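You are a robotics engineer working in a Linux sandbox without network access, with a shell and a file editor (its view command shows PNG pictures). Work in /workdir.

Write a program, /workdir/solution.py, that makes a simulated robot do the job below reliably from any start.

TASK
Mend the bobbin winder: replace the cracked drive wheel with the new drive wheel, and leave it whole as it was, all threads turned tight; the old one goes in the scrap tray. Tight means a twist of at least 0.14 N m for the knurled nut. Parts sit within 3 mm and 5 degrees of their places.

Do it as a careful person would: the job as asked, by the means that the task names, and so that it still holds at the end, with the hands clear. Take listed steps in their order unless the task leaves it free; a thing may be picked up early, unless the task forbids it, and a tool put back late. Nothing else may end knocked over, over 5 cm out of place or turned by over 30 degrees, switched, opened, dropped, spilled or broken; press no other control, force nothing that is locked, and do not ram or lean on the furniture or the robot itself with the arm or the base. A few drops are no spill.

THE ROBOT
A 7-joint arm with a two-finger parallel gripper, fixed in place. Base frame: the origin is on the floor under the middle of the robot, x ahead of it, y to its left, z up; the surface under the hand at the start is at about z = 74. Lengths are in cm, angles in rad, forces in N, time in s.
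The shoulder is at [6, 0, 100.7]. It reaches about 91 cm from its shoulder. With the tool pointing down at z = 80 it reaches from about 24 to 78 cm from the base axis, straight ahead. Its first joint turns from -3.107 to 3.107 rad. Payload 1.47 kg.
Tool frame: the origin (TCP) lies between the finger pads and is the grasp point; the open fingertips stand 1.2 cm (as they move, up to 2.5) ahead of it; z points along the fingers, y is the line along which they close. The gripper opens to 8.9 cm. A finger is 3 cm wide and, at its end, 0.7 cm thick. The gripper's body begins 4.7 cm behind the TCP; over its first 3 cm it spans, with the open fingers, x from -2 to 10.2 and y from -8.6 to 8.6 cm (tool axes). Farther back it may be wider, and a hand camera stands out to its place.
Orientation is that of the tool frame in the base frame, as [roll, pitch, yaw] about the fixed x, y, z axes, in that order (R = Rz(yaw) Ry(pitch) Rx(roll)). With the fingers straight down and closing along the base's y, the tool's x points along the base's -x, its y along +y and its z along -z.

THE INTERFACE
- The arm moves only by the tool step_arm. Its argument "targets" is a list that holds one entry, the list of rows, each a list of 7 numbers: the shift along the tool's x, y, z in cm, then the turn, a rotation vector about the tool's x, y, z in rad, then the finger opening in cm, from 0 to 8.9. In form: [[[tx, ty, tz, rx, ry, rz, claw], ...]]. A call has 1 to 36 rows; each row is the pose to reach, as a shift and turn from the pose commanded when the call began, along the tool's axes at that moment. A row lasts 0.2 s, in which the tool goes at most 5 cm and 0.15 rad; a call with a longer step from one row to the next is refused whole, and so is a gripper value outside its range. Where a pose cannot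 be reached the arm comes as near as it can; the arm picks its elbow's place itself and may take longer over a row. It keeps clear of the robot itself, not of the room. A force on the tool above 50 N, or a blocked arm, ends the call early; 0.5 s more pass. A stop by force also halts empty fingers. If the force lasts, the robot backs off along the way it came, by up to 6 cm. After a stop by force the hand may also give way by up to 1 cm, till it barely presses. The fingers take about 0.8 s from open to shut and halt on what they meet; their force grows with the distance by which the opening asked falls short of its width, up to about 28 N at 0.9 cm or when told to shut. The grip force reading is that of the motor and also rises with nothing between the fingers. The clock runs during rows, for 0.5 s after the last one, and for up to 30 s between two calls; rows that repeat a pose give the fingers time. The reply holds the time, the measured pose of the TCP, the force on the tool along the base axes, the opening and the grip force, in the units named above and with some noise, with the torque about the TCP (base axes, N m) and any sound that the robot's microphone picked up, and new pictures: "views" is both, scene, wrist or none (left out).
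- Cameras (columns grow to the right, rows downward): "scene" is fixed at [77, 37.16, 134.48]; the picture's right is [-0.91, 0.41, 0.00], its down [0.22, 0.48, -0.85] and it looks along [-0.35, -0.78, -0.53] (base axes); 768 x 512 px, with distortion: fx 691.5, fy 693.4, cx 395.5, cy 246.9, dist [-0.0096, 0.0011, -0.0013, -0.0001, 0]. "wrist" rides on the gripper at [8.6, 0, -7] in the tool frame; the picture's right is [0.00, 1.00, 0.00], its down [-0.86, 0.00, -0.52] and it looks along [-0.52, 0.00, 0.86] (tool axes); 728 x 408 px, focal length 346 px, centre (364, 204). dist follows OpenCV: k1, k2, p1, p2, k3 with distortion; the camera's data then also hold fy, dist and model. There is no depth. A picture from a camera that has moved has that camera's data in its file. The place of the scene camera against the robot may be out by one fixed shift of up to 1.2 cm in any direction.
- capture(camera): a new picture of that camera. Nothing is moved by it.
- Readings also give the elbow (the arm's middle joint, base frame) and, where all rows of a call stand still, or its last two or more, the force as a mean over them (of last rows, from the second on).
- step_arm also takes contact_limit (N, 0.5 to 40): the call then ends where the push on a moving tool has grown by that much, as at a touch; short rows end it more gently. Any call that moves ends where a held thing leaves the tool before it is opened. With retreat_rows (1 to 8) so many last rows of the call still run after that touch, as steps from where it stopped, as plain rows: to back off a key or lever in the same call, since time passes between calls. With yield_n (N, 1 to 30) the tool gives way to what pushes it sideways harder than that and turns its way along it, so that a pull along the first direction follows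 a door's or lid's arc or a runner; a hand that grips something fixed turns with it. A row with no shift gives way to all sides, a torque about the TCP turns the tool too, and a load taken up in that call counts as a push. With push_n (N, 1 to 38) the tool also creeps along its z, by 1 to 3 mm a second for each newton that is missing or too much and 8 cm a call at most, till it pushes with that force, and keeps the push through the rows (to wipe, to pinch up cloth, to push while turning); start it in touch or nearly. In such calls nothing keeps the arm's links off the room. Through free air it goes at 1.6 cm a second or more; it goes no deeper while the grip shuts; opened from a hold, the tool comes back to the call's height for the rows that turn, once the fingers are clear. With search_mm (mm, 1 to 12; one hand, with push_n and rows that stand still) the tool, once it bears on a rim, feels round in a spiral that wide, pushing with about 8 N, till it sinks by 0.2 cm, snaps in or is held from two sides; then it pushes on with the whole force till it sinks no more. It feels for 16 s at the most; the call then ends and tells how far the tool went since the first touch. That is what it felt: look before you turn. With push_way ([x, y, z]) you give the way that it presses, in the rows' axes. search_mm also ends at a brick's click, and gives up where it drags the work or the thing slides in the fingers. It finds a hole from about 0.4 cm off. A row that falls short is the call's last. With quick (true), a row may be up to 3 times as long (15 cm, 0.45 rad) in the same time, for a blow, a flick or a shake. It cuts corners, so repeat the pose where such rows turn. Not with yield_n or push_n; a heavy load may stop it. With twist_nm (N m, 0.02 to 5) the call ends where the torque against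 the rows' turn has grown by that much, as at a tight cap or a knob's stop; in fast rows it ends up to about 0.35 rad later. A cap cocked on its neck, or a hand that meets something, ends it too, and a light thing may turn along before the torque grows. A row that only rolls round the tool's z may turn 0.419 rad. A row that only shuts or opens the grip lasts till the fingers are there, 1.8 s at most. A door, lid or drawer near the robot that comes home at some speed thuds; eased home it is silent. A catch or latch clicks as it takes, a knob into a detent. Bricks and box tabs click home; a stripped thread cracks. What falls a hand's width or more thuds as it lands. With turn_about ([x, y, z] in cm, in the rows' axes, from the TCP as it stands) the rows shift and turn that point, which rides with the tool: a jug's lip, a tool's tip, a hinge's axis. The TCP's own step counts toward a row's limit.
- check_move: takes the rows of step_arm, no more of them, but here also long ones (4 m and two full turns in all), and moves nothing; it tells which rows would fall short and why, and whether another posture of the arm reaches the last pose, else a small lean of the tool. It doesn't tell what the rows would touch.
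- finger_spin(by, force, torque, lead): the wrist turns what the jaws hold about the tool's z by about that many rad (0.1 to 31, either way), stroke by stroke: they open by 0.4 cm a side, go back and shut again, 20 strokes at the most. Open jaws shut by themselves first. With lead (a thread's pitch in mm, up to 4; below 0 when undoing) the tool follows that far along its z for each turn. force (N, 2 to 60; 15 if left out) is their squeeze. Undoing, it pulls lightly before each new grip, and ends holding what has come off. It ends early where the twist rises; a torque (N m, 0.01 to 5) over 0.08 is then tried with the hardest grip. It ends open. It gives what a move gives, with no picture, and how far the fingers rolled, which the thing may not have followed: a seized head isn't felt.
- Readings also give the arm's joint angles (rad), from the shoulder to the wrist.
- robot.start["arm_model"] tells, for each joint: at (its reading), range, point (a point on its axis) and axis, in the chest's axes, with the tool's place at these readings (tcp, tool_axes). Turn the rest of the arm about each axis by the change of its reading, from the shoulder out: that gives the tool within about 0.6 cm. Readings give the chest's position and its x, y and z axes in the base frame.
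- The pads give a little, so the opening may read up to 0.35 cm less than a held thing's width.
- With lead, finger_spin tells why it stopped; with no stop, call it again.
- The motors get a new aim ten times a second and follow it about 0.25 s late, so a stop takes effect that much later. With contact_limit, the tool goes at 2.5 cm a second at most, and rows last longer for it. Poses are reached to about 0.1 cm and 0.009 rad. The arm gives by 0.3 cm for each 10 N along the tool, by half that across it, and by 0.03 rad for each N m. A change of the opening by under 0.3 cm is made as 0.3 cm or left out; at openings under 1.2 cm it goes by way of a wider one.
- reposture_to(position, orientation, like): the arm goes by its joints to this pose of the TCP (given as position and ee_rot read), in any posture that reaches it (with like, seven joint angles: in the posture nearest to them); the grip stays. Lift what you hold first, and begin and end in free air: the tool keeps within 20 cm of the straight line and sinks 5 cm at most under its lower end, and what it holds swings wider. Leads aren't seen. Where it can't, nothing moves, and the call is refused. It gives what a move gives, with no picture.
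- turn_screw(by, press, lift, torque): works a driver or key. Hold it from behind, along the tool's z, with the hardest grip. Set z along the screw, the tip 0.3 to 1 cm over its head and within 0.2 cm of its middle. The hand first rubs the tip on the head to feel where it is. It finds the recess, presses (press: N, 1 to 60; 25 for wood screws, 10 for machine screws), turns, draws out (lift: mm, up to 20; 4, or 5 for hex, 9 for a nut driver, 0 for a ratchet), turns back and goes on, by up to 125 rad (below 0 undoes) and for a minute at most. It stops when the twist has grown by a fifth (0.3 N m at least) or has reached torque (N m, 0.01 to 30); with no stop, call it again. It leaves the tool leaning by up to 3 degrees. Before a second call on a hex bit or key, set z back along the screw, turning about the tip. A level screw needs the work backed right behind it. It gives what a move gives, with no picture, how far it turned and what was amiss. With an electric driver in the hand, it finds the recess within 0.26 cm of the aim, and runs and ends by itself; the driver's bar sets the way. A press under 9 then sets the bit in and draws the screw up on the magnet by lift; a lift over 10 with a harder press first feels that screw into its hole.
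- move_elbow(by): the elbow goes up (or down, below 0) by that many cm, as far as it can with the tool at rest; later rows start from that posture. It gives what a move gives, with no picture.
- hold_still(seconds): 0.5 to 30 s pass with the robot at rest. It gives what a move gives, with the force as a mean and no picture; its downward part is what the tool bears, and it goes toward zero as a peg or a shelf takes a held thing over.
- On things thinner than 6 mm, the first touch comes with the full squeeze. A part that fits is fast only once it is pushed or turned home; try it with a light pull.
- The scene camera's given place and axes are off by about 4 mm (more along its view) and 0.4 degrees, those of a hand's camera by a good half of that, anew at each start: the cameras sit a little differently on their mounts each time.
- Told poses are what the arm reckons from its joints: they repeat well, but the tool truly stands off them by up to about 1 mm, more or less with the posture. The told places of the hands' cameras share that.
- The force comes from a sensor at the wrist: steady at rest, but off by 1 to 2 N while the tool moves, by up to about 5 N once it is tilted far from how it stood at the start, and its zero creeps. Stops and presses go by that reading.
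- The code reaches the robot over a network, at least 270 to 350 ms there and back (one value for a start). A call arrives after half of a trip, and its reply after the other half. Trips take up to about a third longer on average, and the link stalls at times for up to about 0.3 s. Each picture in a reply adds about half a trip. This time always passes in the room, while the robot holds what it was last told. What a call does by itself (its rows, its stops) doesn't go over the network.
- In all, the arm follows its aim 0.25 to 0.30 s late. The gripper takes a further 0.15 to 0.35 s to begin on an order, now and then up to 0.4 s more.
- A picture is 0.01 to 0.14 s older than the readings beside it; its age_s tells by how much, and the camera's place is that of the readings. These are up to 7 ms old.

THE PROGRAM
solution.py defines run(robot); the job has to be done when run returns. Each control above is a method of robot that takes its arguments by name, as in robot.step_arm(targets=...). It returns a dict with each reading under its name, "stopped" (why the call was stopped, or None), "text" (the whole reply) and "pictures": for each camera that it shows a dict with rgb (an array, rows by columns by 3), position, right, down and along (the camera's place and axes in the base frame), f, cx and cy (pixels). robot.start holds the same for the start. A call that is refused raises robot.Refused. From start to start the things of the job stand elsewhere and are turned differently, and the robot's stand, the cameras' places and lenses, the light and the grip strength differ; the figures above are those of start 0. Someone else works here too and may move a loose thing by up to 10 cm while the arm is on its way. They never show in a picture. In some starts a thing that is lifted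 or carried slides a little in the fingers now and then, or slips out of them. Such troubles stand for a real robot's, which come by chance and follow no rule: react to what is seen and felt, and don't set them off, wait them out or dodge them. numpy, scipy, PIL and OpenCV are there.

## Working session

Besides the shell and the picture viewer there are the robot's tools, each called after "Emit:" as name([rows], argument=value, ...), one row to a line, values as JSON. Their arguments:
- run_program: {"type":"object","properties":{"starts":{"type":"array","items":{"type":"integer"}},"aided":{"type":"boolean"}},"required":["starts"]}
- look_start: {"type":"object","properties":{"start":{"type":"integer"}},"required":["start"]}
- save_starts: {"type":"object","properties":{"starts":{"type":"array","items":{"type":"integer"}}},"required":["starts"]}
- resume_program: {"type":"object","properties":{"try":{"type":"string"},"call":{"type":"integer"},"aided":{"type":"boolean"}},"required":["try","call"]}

Start 0 reads:
time: 0.0
position: [11.35, -35.21, 100.93]
ee_rot: [3.142, 0.0, -3.14]
contact_force: [0.0, 0.1, -0.1]
ft_torque: [-0.01, 0.0, 0.0]
grip_width: 8.87
finger_force: 0.1
joint angles: [-1.426, -0.41, 0.005, 2.32, 0.002, 1.234, 1.719]
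elbow: [5.01, 6.81, 129.7]
chest position: [-0.0, -0.01, 100.69]
chest axes: [[1.0, 0.0004, 0.0], [-0.0004, 1.0, 0.0], [0.0, 0.0, 1.0]]
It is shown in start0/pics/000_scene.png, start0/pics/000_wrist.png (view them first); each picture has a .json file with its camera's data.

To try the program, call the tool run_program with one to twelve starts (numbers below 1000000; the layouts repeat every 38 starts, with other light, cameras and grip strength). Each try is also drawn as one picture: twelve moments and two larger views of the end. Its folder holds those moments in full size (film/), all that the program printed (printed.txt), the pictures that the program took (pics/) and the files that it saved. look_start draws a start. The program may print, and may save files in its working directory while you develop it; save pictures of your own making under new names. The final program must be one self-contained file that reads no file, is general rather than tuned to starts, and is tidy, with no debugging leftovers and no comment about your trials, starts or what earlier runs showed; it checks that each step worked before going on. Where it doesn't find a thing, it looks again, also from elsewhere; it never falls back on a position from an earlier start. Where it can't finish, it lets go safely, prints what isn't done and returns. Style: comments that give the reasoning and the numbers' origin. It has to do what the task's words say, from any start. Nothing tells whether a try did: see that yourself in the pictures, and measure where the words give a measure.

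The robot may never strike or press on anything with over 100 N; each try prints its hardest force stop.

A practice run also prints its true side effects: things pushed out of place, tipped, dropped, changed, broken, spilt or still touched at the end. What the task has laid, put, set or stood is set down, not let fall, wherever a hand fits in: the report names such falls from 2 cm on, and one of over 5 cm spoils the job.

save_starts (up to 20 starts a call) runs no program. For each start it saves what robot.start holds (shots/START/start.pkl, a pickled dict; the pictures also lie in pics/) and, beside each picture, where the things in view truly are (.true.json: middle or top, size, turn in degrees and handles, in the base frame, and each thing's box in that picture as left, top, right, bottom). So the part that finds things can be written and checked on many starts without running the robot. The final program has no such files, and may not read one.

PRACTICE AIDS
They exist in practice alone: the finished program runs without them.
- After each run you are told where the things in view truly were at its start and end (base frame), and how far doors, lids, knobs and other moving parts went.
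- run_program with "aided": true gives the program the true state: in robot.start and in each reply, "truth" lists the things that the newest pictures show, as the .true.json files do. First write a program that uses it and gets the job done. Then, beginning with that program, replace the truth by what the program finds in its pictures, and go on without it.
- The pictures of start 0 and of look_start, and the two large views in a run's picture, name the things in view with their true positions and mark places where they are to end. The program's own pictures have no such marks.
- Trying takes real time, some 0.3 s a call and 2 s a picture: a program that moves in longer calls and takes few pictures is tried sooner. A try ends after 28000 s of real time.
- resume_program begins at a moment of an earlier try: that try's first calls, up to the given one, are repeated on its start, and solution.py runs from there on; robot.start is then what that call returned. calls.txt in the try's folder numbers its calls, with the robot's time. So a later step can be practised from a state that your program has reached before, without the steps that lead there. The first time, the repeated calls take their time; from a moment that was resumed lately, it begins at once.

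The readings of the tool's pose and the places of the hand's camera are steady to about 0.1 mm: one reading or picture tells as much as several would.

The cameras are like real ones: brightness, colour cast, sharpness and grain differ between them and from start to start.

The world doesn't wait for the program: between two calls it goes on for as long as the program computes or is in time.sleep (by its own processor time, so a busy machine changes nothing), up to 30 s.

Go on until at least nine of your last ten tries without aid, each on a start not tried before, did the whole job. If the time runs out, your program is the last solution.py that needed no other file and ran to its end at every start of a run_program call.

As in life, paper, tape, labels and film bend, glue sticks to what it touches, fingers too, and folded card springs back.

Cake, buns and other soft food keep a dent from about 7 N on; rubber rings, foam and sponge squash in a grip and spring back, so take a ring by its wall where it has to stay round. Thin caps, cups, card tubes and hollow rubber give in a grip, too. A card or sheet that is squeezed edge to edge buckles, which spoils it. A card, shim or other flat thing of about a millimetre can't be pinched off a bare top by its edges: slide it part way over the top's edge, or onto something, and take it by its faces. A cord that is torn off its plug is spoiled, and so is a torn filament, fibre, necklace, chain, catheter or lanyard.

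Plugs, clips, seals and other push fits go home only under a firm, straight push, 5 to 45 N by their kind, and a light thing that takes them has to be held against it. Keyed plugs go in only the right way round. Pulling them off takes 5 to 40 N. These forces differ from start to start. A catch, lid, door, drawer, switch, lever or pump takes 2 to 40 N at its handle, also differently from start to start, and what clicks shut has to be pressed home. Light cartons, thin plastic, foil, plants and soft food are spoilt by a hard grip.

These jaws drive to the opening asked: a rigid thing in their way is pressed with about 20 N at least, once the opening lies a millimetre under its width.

```bash
cd /workdir; ls -laR . | head -50; cat start0/pics/*.json; nproc; free -g; python3 -V
```

```text
.:
total 16
drwxr-xr-x  4 agent agent 4096 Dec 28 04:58 .
drwxr-xr-x 22 root  root  4096 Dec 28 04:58 ..
drwxr-xr-x  2 agent agent 4096 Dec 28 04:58 pics
drwxr-xr-x  3 agent agent 4096 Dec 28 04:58 start0

./pics:
total 8
drwxr-xr-x 2 agent agent 4096 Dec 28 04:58 .
drwxr-xr-x 4 agent agent 4096 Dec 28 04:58 ..

./start0:
total 12
drwxr-xr-x 3 agent agent 4096 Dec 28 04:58 .
drwxr-xr-x 4 agent agent 4096 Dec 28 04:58 ..
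drwxr-xr-x 2 agent agent 4096 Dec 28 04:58 pics

./start0/pics:
total 964
drwxr-xr-x 2 agent agent   4096 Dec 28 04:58 .
drwxr-xr-x 3 agent agent   4096 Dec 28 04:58 ..
-rw-r--r-- 1 agent agent    274 Jan  1  1970 000_scene.json
-rw-r--r-- 1 agent agent 581453 Jan  1  1970 000_scene.png
-rw-r--r-- 1 agent agent    194 Jan  1  1970 000_wrist.json
-rw-r--r-- 1 agent agent 387162 Jan  1  1970 000_wrist.png
{"position": [77.0, 37.16, 134.48], "right": [-0.9117, 0.4109, 0.0], "down": [0.2164, 0.4802, -0.8501], "along": [-0.3493, -0.775, -0.5267], "f": 691.5, "cx": 395.5, "cy": 246.9, "fy": 693.4, "dist": [-0.0096, 0.0011, -0.0013, -0.0001, 0], "model": "radial", "age_s": 0.104}{"position": [2.85, -35.19, 107.94], "right": [-0.0016, 1.0, -0.0001], "down": [0.8566, 0.0014, 0.5158], "along": [0.5158, 0.0008, -0.8566], "f": 345.8, "cx": 364.0, "cy": 204.0, "age_s": 0.128}2
               total        used        free      shared  buff/cache   available
Mem:               3           0           3           0           0           3
Swap:              0           0           0
Python 3.13.15
```

View /workdir/start0/pics/000_scene.png

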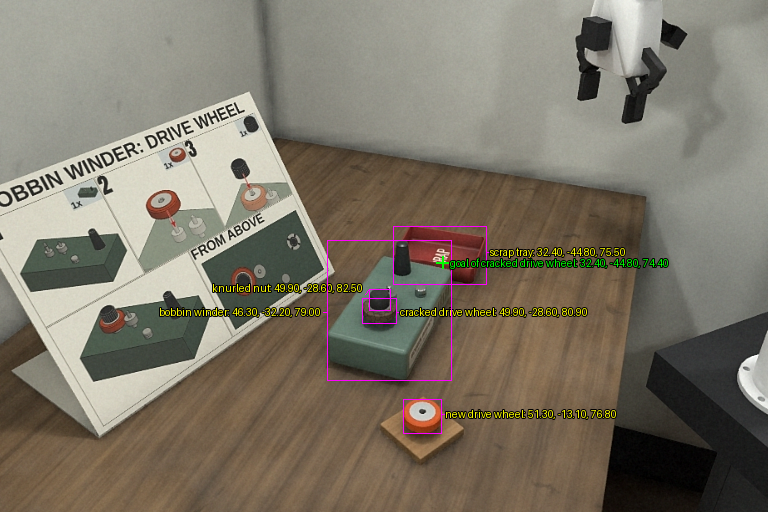

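View /workdir/start0/pics/000_wrist.png

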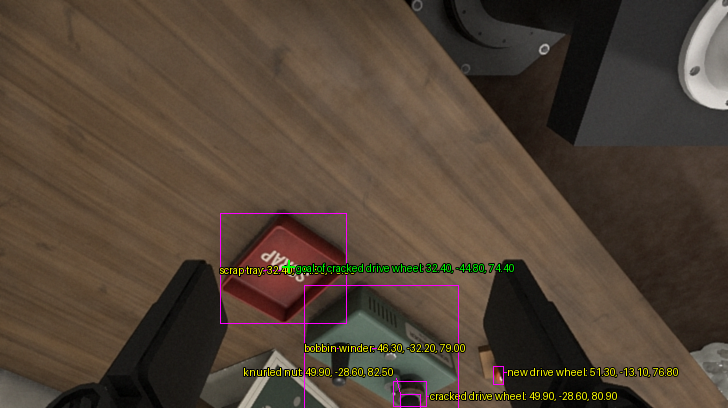

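Emit:
save_starts(starts=[0,1,2,3,4,5,6,7,8,9,10,11,12,13,14,15,16,17,18,19])

```text
shots/0: start.pkl, pics/000_scene.true.json, pics/000_wrist.true.json
shots/1: start.pkl, pics/000_scene.true.json, pics/000_wrist.true.json
shots/2: start.pkl, pics/000_scene.true.json, pics/000_wrist.true.json
shots/3: start.pkl, pics/000_scene.true.json, pics/000_wrist.true.json
shots/4: start.pkl, pics/000_scene.true.json, pics/000_wrist.true.json
shots/5: start.pkl, pics/000_scene.true.json, pics/000_wrist.true.json
shots/6: start.pkl, pics/000_scene.true.json, pics/000_wrist.true.json
shots/7: start.pkl, pics/000_scene.true.json, pics/000_wrist.true.json
shots/8: start.pkl, pics/000_scene.true.json, pics/000_wrist.true.json
shots/9: start.pkl, pics/000_scene.true.json, pics/000_wrist.true.json
shots/10: start.pkl, pics/000_scene.true.json, pics/000_wrist.true.json
shots/11: start.pkl, pics/000_scene.true.json, pics/000_wrist.true.json
shots/12: start.pkl, pics/000_scene.true.json, pics/000_wrist.true.json
shots/13: start.pkl, pics/000_scene.true.json, pics/000_wrist.true.json
shots/14: start.pkl, pics/000_scene.true.json, pics/000_wrist.true.json
shots/15: start.pkl, pics/000_scene.true.json, pics/000_wrist.true.json
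shots/16: start.pkl, pics/000_scene.true.json, pics/000_wrist.true.json
shots/17: start.pkl, pics/000_scene.true.json, pics/000_wrist.true.json
shots/18: start.pkl, pics/000_scene.true.json, pics/000_wrist.true.json
shots/19: start.pkl, pics/000_scene.true.json, pics/000_wrist.true.json
```

```bash
cd /workdir; python3 -c "
from PIL import Image
im=Image.open('start0/pics/000_scene.png'); print(im.size)
im.crop((0,80,340,440)).resize((1360,1440),Image.LANCZOS).save('/tmp/a.png')"; ls -R shots | head -30
```

```text
(768, 512)
shots:
0
1
10
11
12
13
14
15
16
17
18
19
2
3
4
5
6
7
8
9

shots/0:
pics
start.pkl

shots/0/pics:
000_scene.json
000_scene.png
000_scene.true.json
```

View /tmp/a.png

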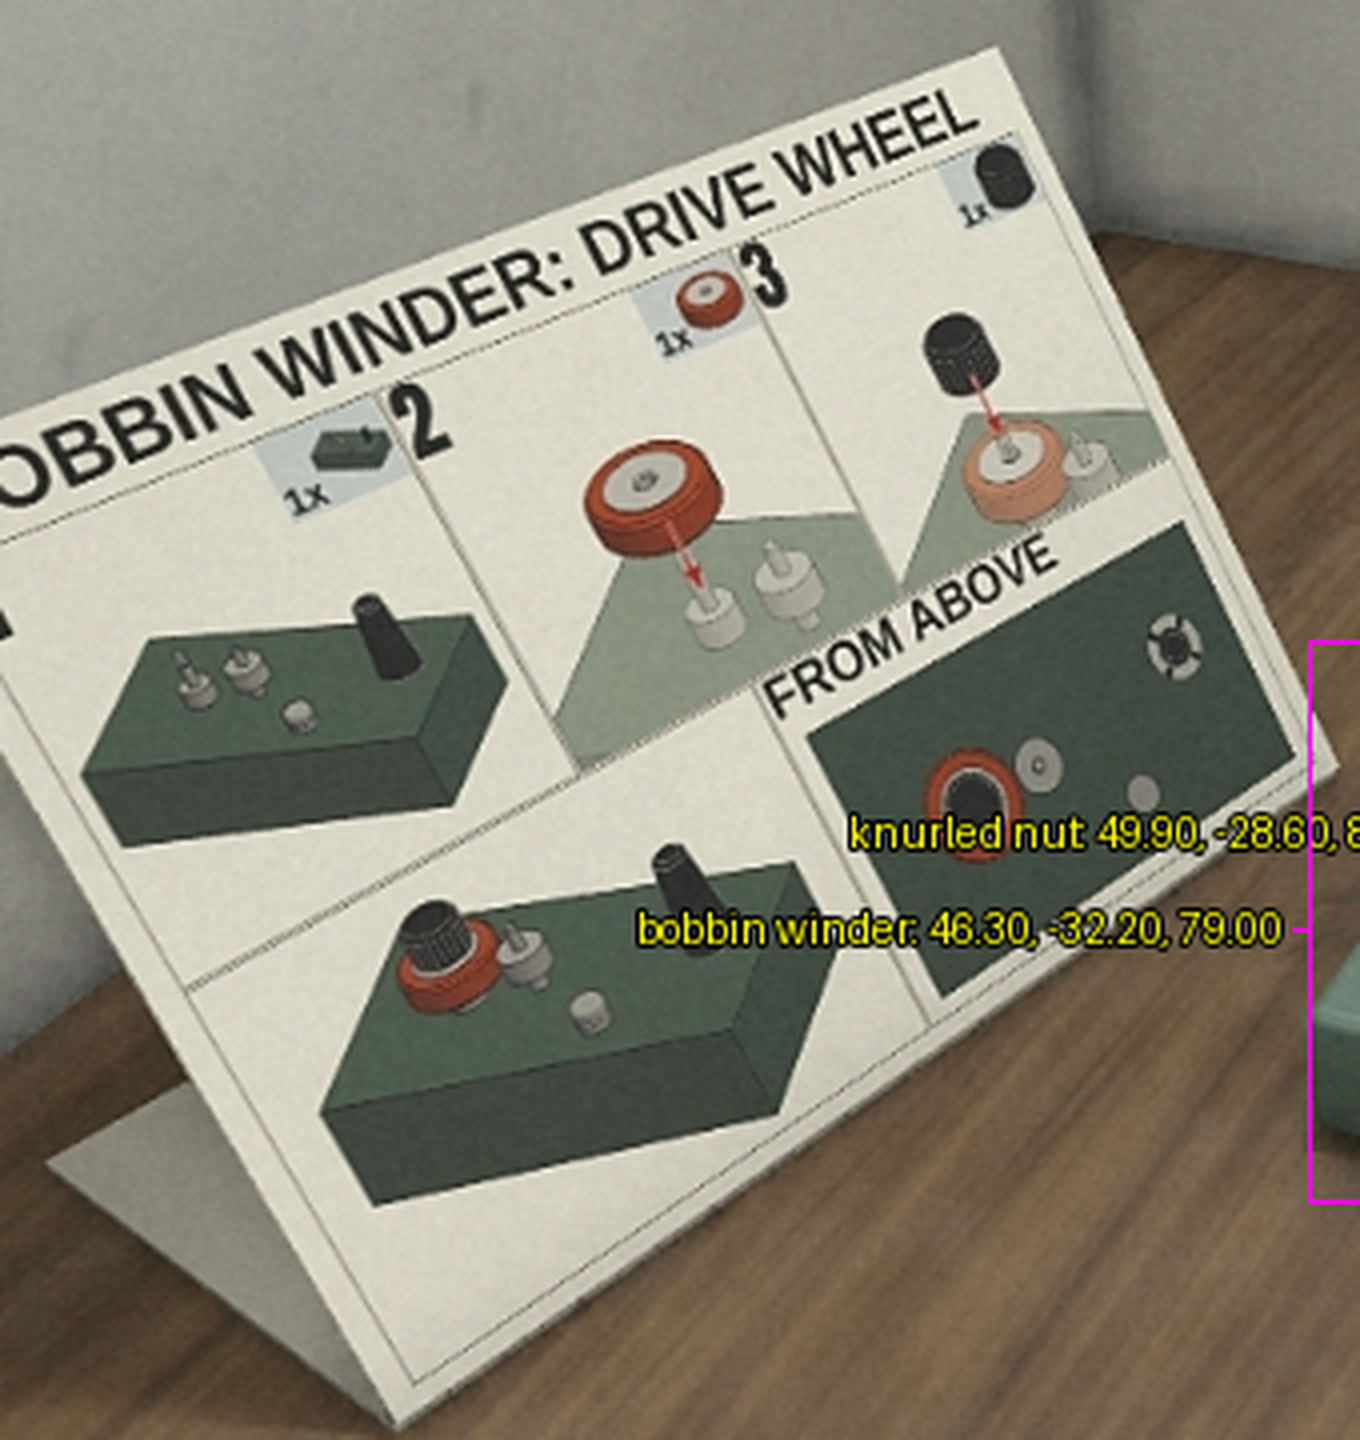

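```bash
cd /workdir; cat shots/0/pics/000_scene.true.json; echo; cat shots/0/pics/000_wrist.true.json; echo; python3 -c "
import pickle
s=pickle.load(open('shots/0/start.pkl','rb'))
for k,v in s.items():
    if k=='pictures':
        for c,p in v.items(): print(c,{a:(b if a!='rgb' else b.shape) for a,b in p.items()})
    else: print(k,repr(v))
"
```

```text
{"time_s": 0.0, "things": [{"name": "new drive wheel", "centre": [51.3, -13.1, 76.8], "size": [4.4, 4.4, 1.4], "yaw": -73.0, "tilt": 0, "foot_top_z": [76.1, 77.5], "box": [403, 399, 441, 433]}, {"name": "knurled nut", "centre": [49.9, -28.6, 82.5], "size": [2.6, 2.5, 1.8], "yaw": -135.0, "tilt": 0, "foot_top_z": [81.6, 83.4], "box": [369, 289, 390, 310]}, {"name": "cracked drive wheel", "centre": [49.9, -28.6, 80.9], "size": [4.4, 4.4, 1.4], "yaw": -135.0, "tilt": 0, "foot_top_z": [80.2, 81.6], "box": [362, 298, 396, 323]}, {"name": "winder scrap", "top": [32.4, -44.8, 74.4], "size": [9.4, 12.4], "yaw": -132.0}, {"name": "scrap tray", "centre": [32.4, -44.8, 75.5], "size": [10.0, 13.0, 3.0], "yaw": -132.0, "tilt": 0, "foot_top_z": [74.0, 77.0], "box": [393, 226, 486, 284]}, {"name": "bobbin winder", "centre": [46.3, -32.2, 79.0], "size": [20.0, 11.0, 10.0], "yaw": -135.0, "tilt": 0, "foot_top_z": [74.0, 84.0], "box": [327, 240, 451, 380]}]}
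{"time_s": 0.0, "things": [{"name": "new drive wheel", "centre": [51.3, -13.1, 76.8], "size": [4.4, 4.4, 1.4], "yaw": -73.0, "tilt": 0, "foot_top_z": [76.1, 77.5], "box": [493, 366, 503, 384]}, {"name": "knurled nut", "centre": [49.9, -28.6, 82.5], "size": [2.6, 2.5, 1.8], "yaw": -135.0, "tilt": 0, "foot_top_z": [81.6, 83.4], "box": [400, 394, 420, 408]}, {"name": "cracked drive wheel", "centre": [49.9, -28.6, 80.9], "size": [4.4, 4.4, 1.4], "yaw": -135.0, "tilt": 0, "foot_top_z": [80.2, 81.6], "box": [393, 381, 426, 406]}, {"name": "winder scrap", "top": [32.4, -44.8, 74.4], "size": [9.4, 12.4], "yaw": -132.0}, {"name": "scrap tray", "centre": [32.4, -44.8, 75.5], "size": [10.0, 13.0, 3.0], "yaw": -132.0, "tilt": 0, "foot_top_z": [74.0, 77.0], "box": [220, 213, 346, 323]}, {"name": "bobbin winder", "centre": [46.3, -32.2, 79.0], "size": [20.0, 11.0, 10.0], "yaw": -135.0, "tilt": 0, "foot_top_z": [74.0, 84.0], "box": [304, 285, 458, 408]}]}
stopped None
text 'time: 0.0\nposition: [11.35, -35.21, 100.93]\nee_rot: [3.142, 0.0, -3.14]\ncontact_force: [0.0, 0.1, -0.1]\nft_torque: [-0.01, 0.0, 0.0]\ngrip_width: 8.87\nfinger_force: 0.1\njoint angles: [-1.426, -0.41, 0.005, 2.32, 0.002, 1.234, 1.719]\nelbow: [5.01, 6.81, 129.7]\nchest position: [-0.0, -0.01, 100.69]\nchest axes: [[1.0, 0.0004, 0.0], [-0.0004, 1.0, 0.0], [0.0, 0.0, 1.0]]'
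time 0.0
position [11.35, -35.21, 100.93]
ee_rot [3.142, 0.0, -3.14]
contact_force [0.0, 0.1, -0.1]
ft_torque [-0.01, 0.0, 0.0]
grip_width 8.87
finger_force 0.1
joint angles [-1.426, -0.41, 0.005, 2.32, 0.002, 1.234, 1.719]
elbow [5.01, 6.81, 129.7]
chest position [-0.0, -0.01, 100.69]
chest axes [[1.0, 0.0004, 0.0], [-0.0004, 1.0, 0.0], [0.0, 0.0, 1.0]]
scene {'position': array([ 77.  ,  37.16, 134.48]), 'right': array([-0.9117,  0.4109,  0.    ]), 'down': array([ 0.2164,  0.4802, -0.8501]), 'along': array([-0.3493, -0.775 , -0.5267]), 'f': 691.5, 'cx': 395.5, 'cy': 246.9, 'fy': 693.4, 'dist': array([-0.0096,  0.0011, -0.0013, -0.0001,  0.    ]), 'model': 'radial', 'age_s': 0.104, 'rgb': (512, 768, 3)}
wrist {'position': array([  2.85, -35.19, 107.94]), 'right': array([-1.6e-03,  1.0e+00, -1.0e-04]), 'down': array([0.8566, 0.0014, 0.5158]), 'along': array([ 5.158e-01,  8.000e-04, -8.566e-01]), 'f': 345.8, 'cx': 364.0, 'cy': 204.0, 'age_s': 0.128, 'rgb': (408, 728, 3)}
arm_model {'at': [-1.42663, -0.40998, 0.00541, 2.31867, 0.00192, 1.23342, 1.71845], 'range': [[-3.05433, 3.05433], [-2.02458, 2.05949], [-3.05433, 3.05433], [-0.05236, 3.15905], [-3.05433, 3.05433], [-1.65806, 3.10669], [-3.05433, 3.05433]], 'point': [[6.0, 0.0, 0.0], [6.0, 0.0, 0.0], [4.32, 11.56, 26.87], [5.04, 6.8, 28.96], [10.21, -27.7, 24.92], [10.21, -27.7, 24.92], [11.33, -35.21, 15.21]], 'axis': [[0.0, 0.0, 1.0], [0.9896, 0.1436, 0.0], [-0.0572, 0.3945, 0.9171], [0.9889, 0.1485, -0.0022], [0.1394, -0.9331, -0.3316], [0.989, 0.1479, -0.0003], [-0.0004, 0.0005, -1.0]], 'slides': [False, False, False, False, False, False, False], 'tcp': [11.33, -35.2, 0.24], 'tool_axes': [[-1.0, -0.0008, 0.0004], [-0.0008, 1.0, 0.0005], [-0.0004, 0.0005, -1.0]]}
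```

Emit:
save_starts(starts=[20,21,22,23,24,25,26,27,28,29,30,31,32,33,34,35,36,37])

```text
shots/20: start.pkl, pics/000_scene.true.json, pics/000_wrist.true.json
shots/21: start.pkl, pics/000_scene.true.json, pics/000_wrist.true.json
shots/22: start.pkl, pics/000_scene.true.json, pics/000_wrist.true.json
shots/23: start.pkl, pics/000_scene.true.json, pics/000_wrist.true.json
shots/24: start.pkl, pics/000_scene.true.json, pics/000_wrist.true.json
shots/25: start.pkl, pics/000_scene.true.json, pics/000_wrist.true.json
shots/26: start.pkl, pics/000_scene.true.json, pics/000_wrist.true.json
shots/27: start.pkl, pics/000_scene.true.json, pics/000_wrist.true.json
shots/28: start.pkl, pics/000_scene.true.json, pics/000_wrist.true.json
shots/29: start.pkl, pics/000_scene.true.json, pics/000_wrist.true.json
shots/30: start.pkl, pics/000_scene.true.json, pics/000_wrist.true.json
shots/31: start.pkl, pics/000_scene.true.json, pics/000_wrist.true.json
shots/32: start.pkl, pics/000_scene.true.json, pics/000_wrist.true.json
shots/33: start.pkl, pics/000_scene.true.json, pics/000_wrist.true.json
shots/34: start.pkl, pics/000_scene.true.json, pics/000_wrist.true.json
shots/35: start.pkl, pics/000_scene.true.json, pics/000_wrist.true.json
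shots/36: start.pkl, pics/000_scene.true.json, pics/000_wrist.true.json
shots/37: start.pkl, pics/000_scene.true.json, pics/000_wrist.true.json
```

```bash
cd /workdir; mkdir -p dev; cat > dev/sheet.py <<'E'
import pickle,json,sys
import numpy as np
from PIL import Image, ImageDraw
for name,rng in (('a',range(0,12)),('b',range(12,24)),('c',range(24,38))):
    for cam in ('scene','wrist'):
        ims=[]
        for i in rng:
            s=pickle.load(open(f'shots/{i}/start.pkl','rb'))
            im=Image.fromarray(s['pictures'][cam]['rgb']).resize((512,341 if cam=='scene' else 287))
            ImageDraw.Draw(im).text((5,5),str(i),fill=(255,255,0))
            ims.append(im)
        w,h=ims[0].size
        S=Image.new('RGB',(w*4,h*((len(ims)+3)//4)))
        for k,im in enumerate(ims): S.paste(im,(w*(k%4),h*(k//4)))
        S.save(f'/tmp/sheet_{cam}_{name}.png')
for i in range(38):
    s=pickle.load(open(f'shots/{i}/start.pkl','rb'))
    t=json.load(open(f'shots/{i}/pics/000_scene.true.json'))['things']
    print(i,s['position'],s['ee_rot'],s['pictures']['scene']['position'],s['chest position'])
    print('    ',' | '.join(f"{x['name'][:9]} {x.get('centre',x.get('top'))} {x['size']} {x['yaw']}" for x in t if x['name']!='winder scrap'))
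E
python3 dev/sheet.py
```

```text
0 [11.35, -35.21, 100.93] [3.142, 0.0, -3.14] [ 77.    37.16 134.48] [-0.0, -0.01, 100.69]
     new drive [51.3, -13.1, 76.8] [4.4, 4.4, 1.4] -73.0 | knurled n [49.9, -28.6, 82.5] [2.6, 2.5, 1.8] -135.0 | cracked d [49.9, -28.6, 80.9] [4.4, 4.4, 1.4] -135.0 | scrap tra [32.4, -44.8, 75.5] [10.0, 13.0, 3.0] -132.0 | bobbin wi [46.3, -32.2, 79.0] [20.0, 11.0, 10.0] -135.0
1 [23.35, -27.23, 107.36] [3.141, 0.0, 3.141] [ 49.17  37.68 180.95] [-0.01, 0.0, 100.68]
     new drive [63.9, -23.0, 76.8] [4.4, 4.4, 1.4] -53.0 | knurled n [60.5, -39.2, 82.5] [2.6, 2.5, 1.8] -135.0 | cracked d [60.5, -39.2, 80.9] [4.4, 4.4, 1.4] -135.0
2 [9.24, -38.53, 106.62] [-3.14, 0.002, -3.136] [ 38.62  18.6  159.21] [0.0, 0.02, 100.68]
     new drive [51.7, -18.2, 76.8] [4.4, 4.4, 1.4] -50.0 | knurled n [53.4, -32.2, 82.5] [2.6, 2.5, 1.8] -135.0 | cracked d [53.4, -32.2, 80.9] [4.4, 4.4, 1.4] -135.0 | scrap tra [35.4, -53.2, 75.5] [10.0, 13.0, 3.0] -141.0
3 [23.6, -38.49, 104.42] [3.14, 0.002, -3.142] [ 67.98   9.65 155.1 ] [-0.01, -0.01, 100.71]
     new drive [60.2, -20.1, 76.8] [4.4, 4.4, 1.4] -78.0 | knurled n [49.9, -28.6, 82.5] [2.6, 2.5, 1.8] -135.0 | cracked d [49.9, -28.6, 80.9] [4.4, 4.4, 1.4] -135.0 | scrap tra [32.2, -45.9, 75.5] [10.0, 13.0, 3.0] -157.0 | bobbin wi [46.3, -32.2, 79.0] [20.0, 11.0, 10.0] -135.0
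4 [46.0, -9.14, 109.68] [3.142, -0.002, 3.14] [ 71.39  25.05 155.37] [0.01, 0.0, 100.7]
     new drive [45.5, -15.5, 76.8] [4.4, 4.4, 1.4] -70.0 | knurled n [53.4, -25.1, 82.5] [2.6, 2.5, 1.8] -135.0 | cracked d [53.4, -25.1, 80.9] [4.4, 4.4, 1.4] -135.0 | peg block [45.5, -15.5, 75.3] [7.0, 7.0, 2.6] -160.0 | bobbin wi [49.9, -28.6, 79.0] [20.0, 11.0, 10.0] -135.0
5 [42.42, -26.64, 101.93] [-3.142, 0.0, 3.141] [ 37.5   22.32 132.41] [-0.0, -0.01, 100.71]
     new drive [51.4, -27.4, 76.8] [4.4, 4.4, 1.4] -48.0 | knurled n [49.9, -42.8, 82.5] [2.6, 2.5, 1.8] -135.0 | cracked d [49.9, -42.8, 80.9] [4.4, 4.4, 1.4] -135.0 | peg block [51.4, -27.4, 75.3] [7.0, 7.0, 2.6] -138.0 | bobbin wi [46.3, -46.3, 79.0] [20.0, 11.0, 10.0] -135.0 | leaflet [59.8, -62.3, 87.3] [42.0, 19.3, 26.5] -130.0
6 [41.26, -20.94, 103.75] [3.141, 0.0, -3.142] [ 86.59  56.95 156.66] [-0.01, -0.01, 100.69]
     new drive [62.5, -11.8, 76.8] [4.4, 4.4, 1.4] -43.0 | knurled n [56.9, -28.6, 82.5] [2.6, 2.5, 1.8] -135.0 | cracked d [56.9, -28.6, 80.9] [4.4, 4.4, 1.4] -135.0 | bobbin wi [53.4, -32.2, 79.0] [20.0, 11.0, 10.0] -135.0 | peg block [62.5, -11.8, 75.3] [7.0, 7.0, 2.6] -133.0 | scrap tra [39.3, -49.6, 75.5] [10.0, 13.0, 3.0] -129.0
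7 [40.12, -33.28, 108.64] [3.142, 0.0, -3.142] [ 42.79  36.53 133.3 ] [-0.02, -0.0, 100.7]
     new drive [58.5, -20.0, 76.8] [4.4, 4.4, 1.4] -9.0 | knurled n [49.9, -28.6, 82.5] [2.6, 2.5, 1.8] -135.0 | cracked d [49.9, -28.6, 80.9] [4.4, 4.4, 1.4] -135.0 | bobbin wi [46.3, -32.2, 79.0] [20.0, 11.0, 10.0] -135.0 | scrap tra [34.6, -49.1, 75.5] [10.0, 13.0, 3.0] -138.0 | peg block [58.5, -20.0, 75.3] [7.0, 7.0, 2.6] -99.0 | leaflet [56.5, -61.4, 87.3] [42.0, 19.3, 26.5] -129.0
8 [44.51, -12.57, 104.37] [-3.141, 0.0, -3.141] [ 93.53  34.61 186.49] [-0.0, 0.0, 100.71]
     new drive [71.9, -19.9, 76.8] [4.4, 4.4, 1.4] -71.0 | knurled n [64.0, -28.6, 82.5] [2.6, 2.5, 1.8] -135.0 | cracked d [64.0, -28.6, 80.9] [4.4, 4.4, 1.4] -135.0 | bobbin wi [60.5, -32.1, 79.0] [20.0, 11.0, 10.0] -135.0 | peg block [71.9, -19.9, 75.3] [7.0, 7.0, 2.6] -161.0
9 [9.26, -37.43, 108.81] [-3.141, 0.0, 3.141] [ 70.81  17.72 145.77] [0.01, -0.02, 100.7]
     new drive [52.5, -31.4, 76.8] [4.4, 4.4, 1.4] -51.0 | knurled n [60.5, -39.2, 82.5] [2.6, 2.5, 1.8] -135.0 | cracked d [60.5, -39.2, 80.9] [4.4, 4.4, 1.4] -135.0
10 [44.4, -16.43, 104.82] [-3.141, 0.0, -3.14] [ 61.68  61.1  159.38] [0.0, -0.0, 100.68]
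     new drive [67.7, -20.3, 76.8] [4.4, 4.4, 1.4] -38.0 | knurled n [56.9, -28.6, 82.5] [2.6, 2.5, 1.8] -135.0 | cracked d [56.9, -28.6, 80.9] [4.4, 4.4, 1.4] -135.0 | bobbin wi [53.4, -32.2, 79.0] [20.0, 11.0, 10.0] -135.0 | peg block [67.7, -20.3, 75.3] [7.0, 7.0, 2.6] -128.0
11 [29.95, -41.37, 104.11] [-3.141, 0.0, -3.14] [ 69.4   36.18 141.02] [0.01, -0.01, 100.69]
     new drive [55.6, -16.8, 76.8] [4.4, 4.4, 1.4] -64.0 | knurled n [49.9, -28.6, 82.5] [2.6, 2.5, 1.8] -135.0 | cracked d [49.9, -28.6, 80.9] [4.4, 4.4, 1.4] -135.0 | scrap tra [36.8, -52.8, 75.5] [10.0, 13.0, 3.0] -141.0 | bobbin wi [46.3, -32.2, 79.0] [20.0, 11.0, 10.0] -135.0
12 [16.34, -46.08, 109.05] [-3.141, 0.0, -3.14] [ 62.94  25.37 148.03] [-0.02, 0.0, 100.69]
     new drive [67.6, -20.4, 76.8] [4.4, 4.4, 1.4] -66.0 | knurled n [64.0, -35.7, 82.5] [2.6, 2.5, 1.8] -135.0 | cracked d [64.0, -35.7, 80.9] [4.4, 4.4, 1.4] -135.0 | scrap tra [41.0, -49.7, 75.5] [10.0, 13.0, 3.0] -154.0
13 [5.65, -40.07, 100.93] [3.142, 0.0, -3.142] [ 77.29   9.05 154.52] [-0.01, -0.01, 100.69]
     new drive [62.1, -24.7, 76.8] [4.4, 4.4, 1.4] -50.0 | knurled n [53.4, -39.2, 82.5] [2.6, 2.5, 1.8] -135.0 | cracked d [53.4, -39.2, 80.9] [4.4, 4.4, 1.4] -135.0 | scrap tra [33.7, -52.1, 75.5] [10.0, 13.0, 3.0] -147.0
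14 [43.96, -30.32, 103.38] [3.142, 0.0, -3.14] [ 77.33  23.82 136.77] [0.0, -0.0, 100.67]
     new drive [62.6, -23.7, 76.8] [4.4, 4.4, 1.4] -71.0 | knurled n [53.4, -32.2, 82.5] [2.6, 2.5, 1.8] -135.0 | cracked d [53.4, -32.2, 80.9] [4.4, 4.4, 1.4] -135.0 | bobbin wi [49.9, -35.7, 79.0] [20.0, 11.0, 10.0] -135.0 | peg block [62.6, -23.7, 75.3] [7.0, 7.0, 2.6] -161.0 | scrap tra [34.4, -49.8, 75.5] [10.0, 13.0, 3.0] -152.0 | leaflet [72.4, -56.2, 87.3] [42.0, 19.3, 26.5] -153.0
15 [25.11, -44.29, 103.6] [-3.142, 0.0, 3.142] [ 58.09  30.02 185.78] [-0.01, -0.01, 100.7]
     new drive [52.1, -30.8, 76.8] [4.4, 4.4, 1.4] -63.0 | knurled n [56.9, -42.8, 82.5] [2.6, 2.5, 1.8] -135.0 | cracked d [56.9, -42.8, 80.9] [4.4, 4.4, 1.4] -135.0 | scrap tra [34.6, -59.0, 75.5] [10.0, 13.0, 3.0] -138.0 | bobbin wi [53.4, -46.3, 79.0] [20.0, 11.0, 10.0] -135.0 | peg block [52.1, -30.8, 75.3] [7.0, 7.0, 2.6] -153.0
16 [20.69, -30.14, 101.68] [-3.14, 0.0, -3.141] [ 34.26  23.37 143.07] [-0.02, 0.01, 100.71]
     new drive [66.3, -29.8, 76.8] [4.4, 4.4, 1.4] -35.0 | knurled n [60.5, -39.2, 82.5] [2.6, 2.5, 1.8] -135.0 | cracked d [60.5, -39.2, 80.9] [4.4, 4.4, 1.4] -135.0 | scrap tra [41.3, -52.5, 75.5] [10.0, 13.0, 3.0] -133.0
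17 [40.06, -14.07, 108.67] [3.142, 0.0, 3.142] [ 77.85  55.24 152.96] [0.02, -0.0, 100.7]
     new drive [48.3, -33.1, 76.8] [4.4, 4.4, 1.4] -68.0 | knurled n [56.9, -42.8, 82.5] [2.6, 2.5, 1.8] -135.0 | cracked d [56.9, -42.8, 80.9] [4.4, 4.4, 1.4] -135.0 | peg block [48.3, -33.1, 75.3] [7.0, 7.0, 2.6] -158.0
18 [37.54, -20.87, 107.62] [-3.14, 0.002, 3.14] [ -9.75 -35.39 159.82] [-0.01, -0.0, 100.69]
     new drive [48.8, -14.4, 76.8] [4.4, 4.4, 1.4] -46.0 | knurled n [49.9, -28.6, 82.5] [2.6, 2.5, 1.8] -135.0 | cracked d [49.9, -28.6, 80.9] [4.4, 4.4, 1.4] -135.0 | bobbin wi [46.3, -32.2, 79.0] [20.0, 11.0, 10.0] -135.0 | peg block [48.8, -14.4, 75.3] [7.0, 7.0, 2.6] -136.0 | scrap tra [29.3, -43.4, 75.5] [10.0, 13.0, 3.0] -153.0
19 [45.23, 9.8, 101.68] [-3.141, 0.0, -3.14] [ 66.45  34.36 148.06] [0.01, 0.0, 100.71]
     new drive [59.4, -6.9, 76.8] [4.4, 4.4, 1.4] -26.0 | knurled n [60.5, -25.1, 82.5] [2.6, 2.5, 1.8] -135.0 | cracked d [60.5, -25.1, 80.9] [4.4, 4.4, 1.4] -135.0 | peg block [59.4, -6.9, 75.3] [7.0, 7.0, 2.6] -116.0
20 [43.72, -30.7, 104.6] [3.141, 0.002, -3.14] [ 39.02  29.62 187.3 ] [0.0, 0.01, 100.69]
     new drive [68.0, -29.3, 76.8] [4.4, 4.4, 1.4] -7.0 | knurled n [56.9, -35.7, 82.5] [2.6, 2.5, 1.8] -135.0 | cracked d [56.9, -35.7, 80.9] [4.4, 4.4, 1.4] -135.0 | bobbin wi [53.4, -39.2, 79.0] [20.0, 11.0, 10.0] -135.0 | scrap tra [34.1, -50.1, 75.5] [10.0, 13.0, 3.0] -163.0 | peg block [68.0, -29.3, 75.3] [7.0, 7.0, 2.6] -97.0
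21 [35.21, -9.58, 111.79] [3.141, 0.002, 3.142] [ 50.43  26.81 145.81] [0.01, 0.01, 100.69]
     new drive [51.6, -16.9, 76.8] [4.4, 4.4, 1.4] -48.0 | knurled n [49.9, -35.7, 82.5] [2.6, 2.5, 1.8] -135.0 | cracked d [49.9, -35.7, 80.9] [4.4, 4.4, 1.4] -135.0 | peg block [51.6, -16.9, 75.3] [7.0, 7.0, 2.6] -138.0
22 [41.7, -33.36, 106.28] [-3.142, 0.0, -3.142] [ 29.04  29.44 141.16] [0.01, -0.01, 100.7]
     new drive [54.2, -20.8, 76.8] [4.4, 4.4, 1.4] -27.0 | knurled n [49.9, -35.7, 82.5] [2.6, 2.5, 1.8] -135.0 | cracked d [49.9, -35.7, 80.9] [4.4, 4.4, 1.4] -135.0 | bobbin wi [46.3, -39.2, 79.0] [20.0, 11.0, 10.0] -135.0 | peg block [54.2, -20.8, 75.3] [7.0, 7.0, 2.6] -117.0 | scrap tra [30.6, -52.1, 75.5] [10.0, 13.0, 3.0] -146.0 | leaflet [56.2, -64.1, 87.3] [42.0, 19.3, 26.5] -122.0
23 [14.54, -33.4, 111.29] [3.141, 0.0, -3.14] [102.16  32.54 177.68] [-0.0, 0.0, 100.72]
     new drive [63.3, -23.0, 76.8] [4.4, 4.4, 1.4] -32.0 | knurled n [60.5, -39.2, 82.5] [2.6, 2.5, 1.8] -135.0 | cracked d [60.5, -39.2, 80.9] [4.4, 4.4, 1.4] -135.0
24 [24.55, -41.72, 103.99] [-3.14, 0.002, -3.142] [ 37.31   5.81 157.31] [0.01, 0.01, 100.69]
     new drive [56.7, -29.1, 76.8] [4.4, 4.4, 1.4] -38.0 | knurled n [46.3, -39.2, 82.5] [2.6, 2.5, 1.8] -135.0 | cracked d [46.3, -39.2, 80.9] [4.4, 4.4, 1.4] -135.0 | bobbin wi [42.8, -42.8, 79.0] [20.0, 11.0, 10.0] -135.0 | scrap tra [30.1, -57.2, 75.5] [10.0, 13.0, 3.0] -139.0
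25 [46.04, 5.0, 101.58] [3.14, 0.0, 3.141] [ 51.3   19.9  156.47] [0.0, 0.0, 100.71]
     new drive [63.0, -19.5, 76.8] [4.4, 4.4, 1.4] -51.0 | knurled n [49.9, -28.6, 82.5] [2.6, 2.5, 1.8] -135.0 | cracked d [49.9, -28.6, 80.9] [4.4, 4.4, 1.4] -135.0 | peg block [63.0, -19.5, 75.3] [7.0, 7.0, 2.6] -141.0 | bobbin wi [46.3, -32.2, 79.0] [20.0, 11.0, 10.0] -135.0
26 [41.89, -19.64, 103.64] [3.142, 0.0, -3.141] [ 77.29  40.43 168.52] [-0.01, 0.0, 100.69]
     new drive [66.3, -24.9, 76.8] [4.4, 4.4, 1.4] -21.0 | knurled n [60.5, -39.2, 82.5] [2.6, 2.5, 1.8] -135.0 | cracked d [60.5, -39.2, 80.9] [4.4, 4.4, 1.4] -135.0 | peg block [66.3, -24.9, 75.3] [7.0, 7.0, 2.6] -111.0 | bobbin wi [56.9, -42.8, 79.0] [20.0, 11.0, 10.0] -135.0
27 [18.01, -40.57, 107.68] [-3.142, 0.0, -3.141] [ 31.12  56.7  157.8 ] [-0.01, -0.0, 100.7]
     new drive [51.1, -24.6, 76.8] [4.4, 4.4, 1.4] -46.0 | knurled n [53.4, -39.2, 82.5] [2.6, 2.5, 1.8] -135.0 | cracked d [53.4, -39.2, 80.9] [4.4, 4.4, 1.4] -135.0 | scrap tra [35.5, -52.8, 75.5] [10.0, 13.0, 3.0] -130.0 | bobbin wi [49.9, -42.8, 79.0] [20.0, 11.0, 10.0] -135.0
28 [16.1, -37.32, 104.51] [3.142, 0.0, 3.141] [ 61.02  16.48 154.02] [0.01, 0.02, 100.69]
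     new drive [55.5, -25.4, 76.8] [4.4, 4.4, 1.4] -75.0 | knurled n [64.0, -35.7, 82.5] [2.6, 2.5, 1.8] -135.0 | cracked d [64.0, -35.7, 80.9] [4.4, 4.4, 1.4] -135.0 | scrap tra [40.9, -49.6, 75.5] [10.0, 13.0, 3.0] -130.0
29 [36.6, -28.33, 111.34] [-3.14, 0.002, -3.14] [ 85.3   13.71 150.33] [-0.0, 0.0, 100.72]
     new drive [64.3, -19.4, 76.8] [4.4, 4.4, 1.4] -39.0 | knurled n [53.4, -32.2, 82.5] [2.6, 2.5, 1.8] -135.0 | cracked d [53.4, -32.2, 80.9] [4.4, 4.4, 1.4] -135.0 | bobbin wi [49.9, -35.7, 79.0] [20.0, 11.0, 10.0] -135.0 | scrap tra [41.1, -51.7, 75.5] [10.0, 13.0, 3.0] -141.0
30 [39.06, 3.06, 109.29] [-3.141, 0.0, -3.14] [ 82.74  20.83 146.08] [-0.01, 0.0, 100.68]
     new drive [53.0, -22.5, 76.8] [4.4, 4.4, 1.4] -49.0 | knurled n [60.5, -32.1, 82.5] [2.6, 2.5, 1.8] -135.0 | cracked d [60.5, -32.1, 80.9] [4.4, 4.4, 1.4] -135.0
31 [35.43, -17.75, 111.75] [-3.138, -0.002, -3.138] [ 63.4   22.78 142.81] [0.0, -0.0, 100.7]
     new drive [47.9, -24.4, 76.8] [4.4, 4.4, 1.4] -38.0 | knurled n [56.9, -35.7, 82.5] [2.6, 2.5, 1.8] -135.0 | cracked d [56.9, -35.7, 80.9] [4.4, 4.4, 1.4] -135.0 | peg block [47.9, -24.4, 75.3] [7.0, 7.0, 2.6] -128.0 | bobbin wi [53.4, -39.2, 79.0] [20.0, 11.0, 10.0] -135.0
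32 [46.72, -3.22, 105.32] [3.141, 0.002, -3.141] [ 61.38  48.88 173.18] [-0.01, 0.01, 100.69]
     new drive [60.6, -12.3, 76.8] [4.4, 4.4, 1.4] -68.0 | knurled n [56.9, -28.6, 82.5] [2.6, 2.5, 1.8] -135.0 | cracked d [56.9, -28.6, 80.9] [4.4, 4.4, 1.4] -135.0 | peg block [60.6, -12.3, 75.3] [7.0, 7.0, 2.6] -158.0 | bobbin wi [53.4, -32.2, 79.0] [20.0, 11.0, 10.0] -135.0
33 [41.4, -33.77, 107.26] [3.141, 0.0, -3.14] [ 47.64   6.22 154.96] [-0.0, 0.01, 100.68]
     new drive [48.3, -24.4, 76.8] [4.4, 4.4, 1.4] -33.0 | knurled n [46.3, -39.2, 82.5] [2.6, 2.5, 1.8] -135.0 | cracked d [46.3, -39.2, 80.9] [4.4, 4.4, 1.4] -135.0 | bobbin wi [42.8, -42.8, 79.0] [20.0, 11.0, 10.0] -135.0 | peg block [48.3, -24.4, 75.3] [7.0, 7.0, 2.6] -123.0 | scrap tra [23.6, -52.8, 75.5] [10.0, 13.0, 3.0] -163.0
34 [42.19, -17.61, 105.45] [3.141, 0.0, -3.14] [ 51.57  28.53 134.17] [-0.02, 0.02, 100.7]
     new drive [72.0, -27.3, 76.8] [4.4, 4.4, 1.4] -29.0 | knurled n [60.5, -32.1, 82.5] [2.6, 2.5, 1.8] -135.0 | cracked d [60.5, -32.1, 80.9] [4.4, 4.4, 1.4] -135.0 | bobbin wi [56.9, -35.7, 79.0] [20.0, 11.0, 10.0] -135.0 | scrap tra [42.6, -48.4, 75.5] [10.0, 13.0, 3.0] -152.0 | peg block [72.0, -27.3, 75.3] [7.0, 7.0, 2.6] -119.0
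35 [45.74, 7.08, 101.34] [3.142, 0.0, 3.142] [ 48.79  36.74 145.45] [0.01, -0.02, 100.71]
     new drive [69.9, -19.0, 76.8] [4.4, 4.4, 1.4] -69.0 | knurled n [56.9, -28.6, 82.5] [2.6, 2.5, 1.8] -135.0 | cracked d [56.9, -28.6, 80.9] [4.4, 4.4, 1.4] -135.0 | peg block [69.9, -19.0, 75.3] [7.0, 7.0, 2.6] -159.0
36 [44.71, -12.01, 106.34] [3.142, 0.002, -3.141] [ -7.41 -37.54 150.63] [0.02, -0.0, 100.7]
     new drive [65.6, -24.9, 76.8] [4.4, 4.4, 1.4] -54.0 | knurled n [56.9, -35.7, 82.5] [2.6, 2.5, 1.8] -135.0 | cracked d [56.9, -35.7, 80.9] [4.4, 4.4, 1.4] -135.0 | peg block [65.6, -24.9, 75.3] [7.0, 7.0, 2.6] -144.0 | bobbin wi [53.4, -39.2, 79.0] [20.0, 11.0, 10.0] -135.0
37 [40.03, -8.23, 110.35] [3.14, 0.002, -3.142] [ 49.43  10.92 157.14] [-0.0, -0.01, 100.7]
     new drive [44.0, -23.0, 76.8] [4.4, 4.4, 1.4] -34.0 | knurled n [49.9, -35.7, 82.5] [2.6, 2.5, 1.8] -135.0 | cracked d [49.9, -35.7, 80.9] [4.4, 4.4, 1.4] -135.0 | peg block [44.0, -23.0, 75.3] [7.0, 7.0, 2.6] -124.0
```

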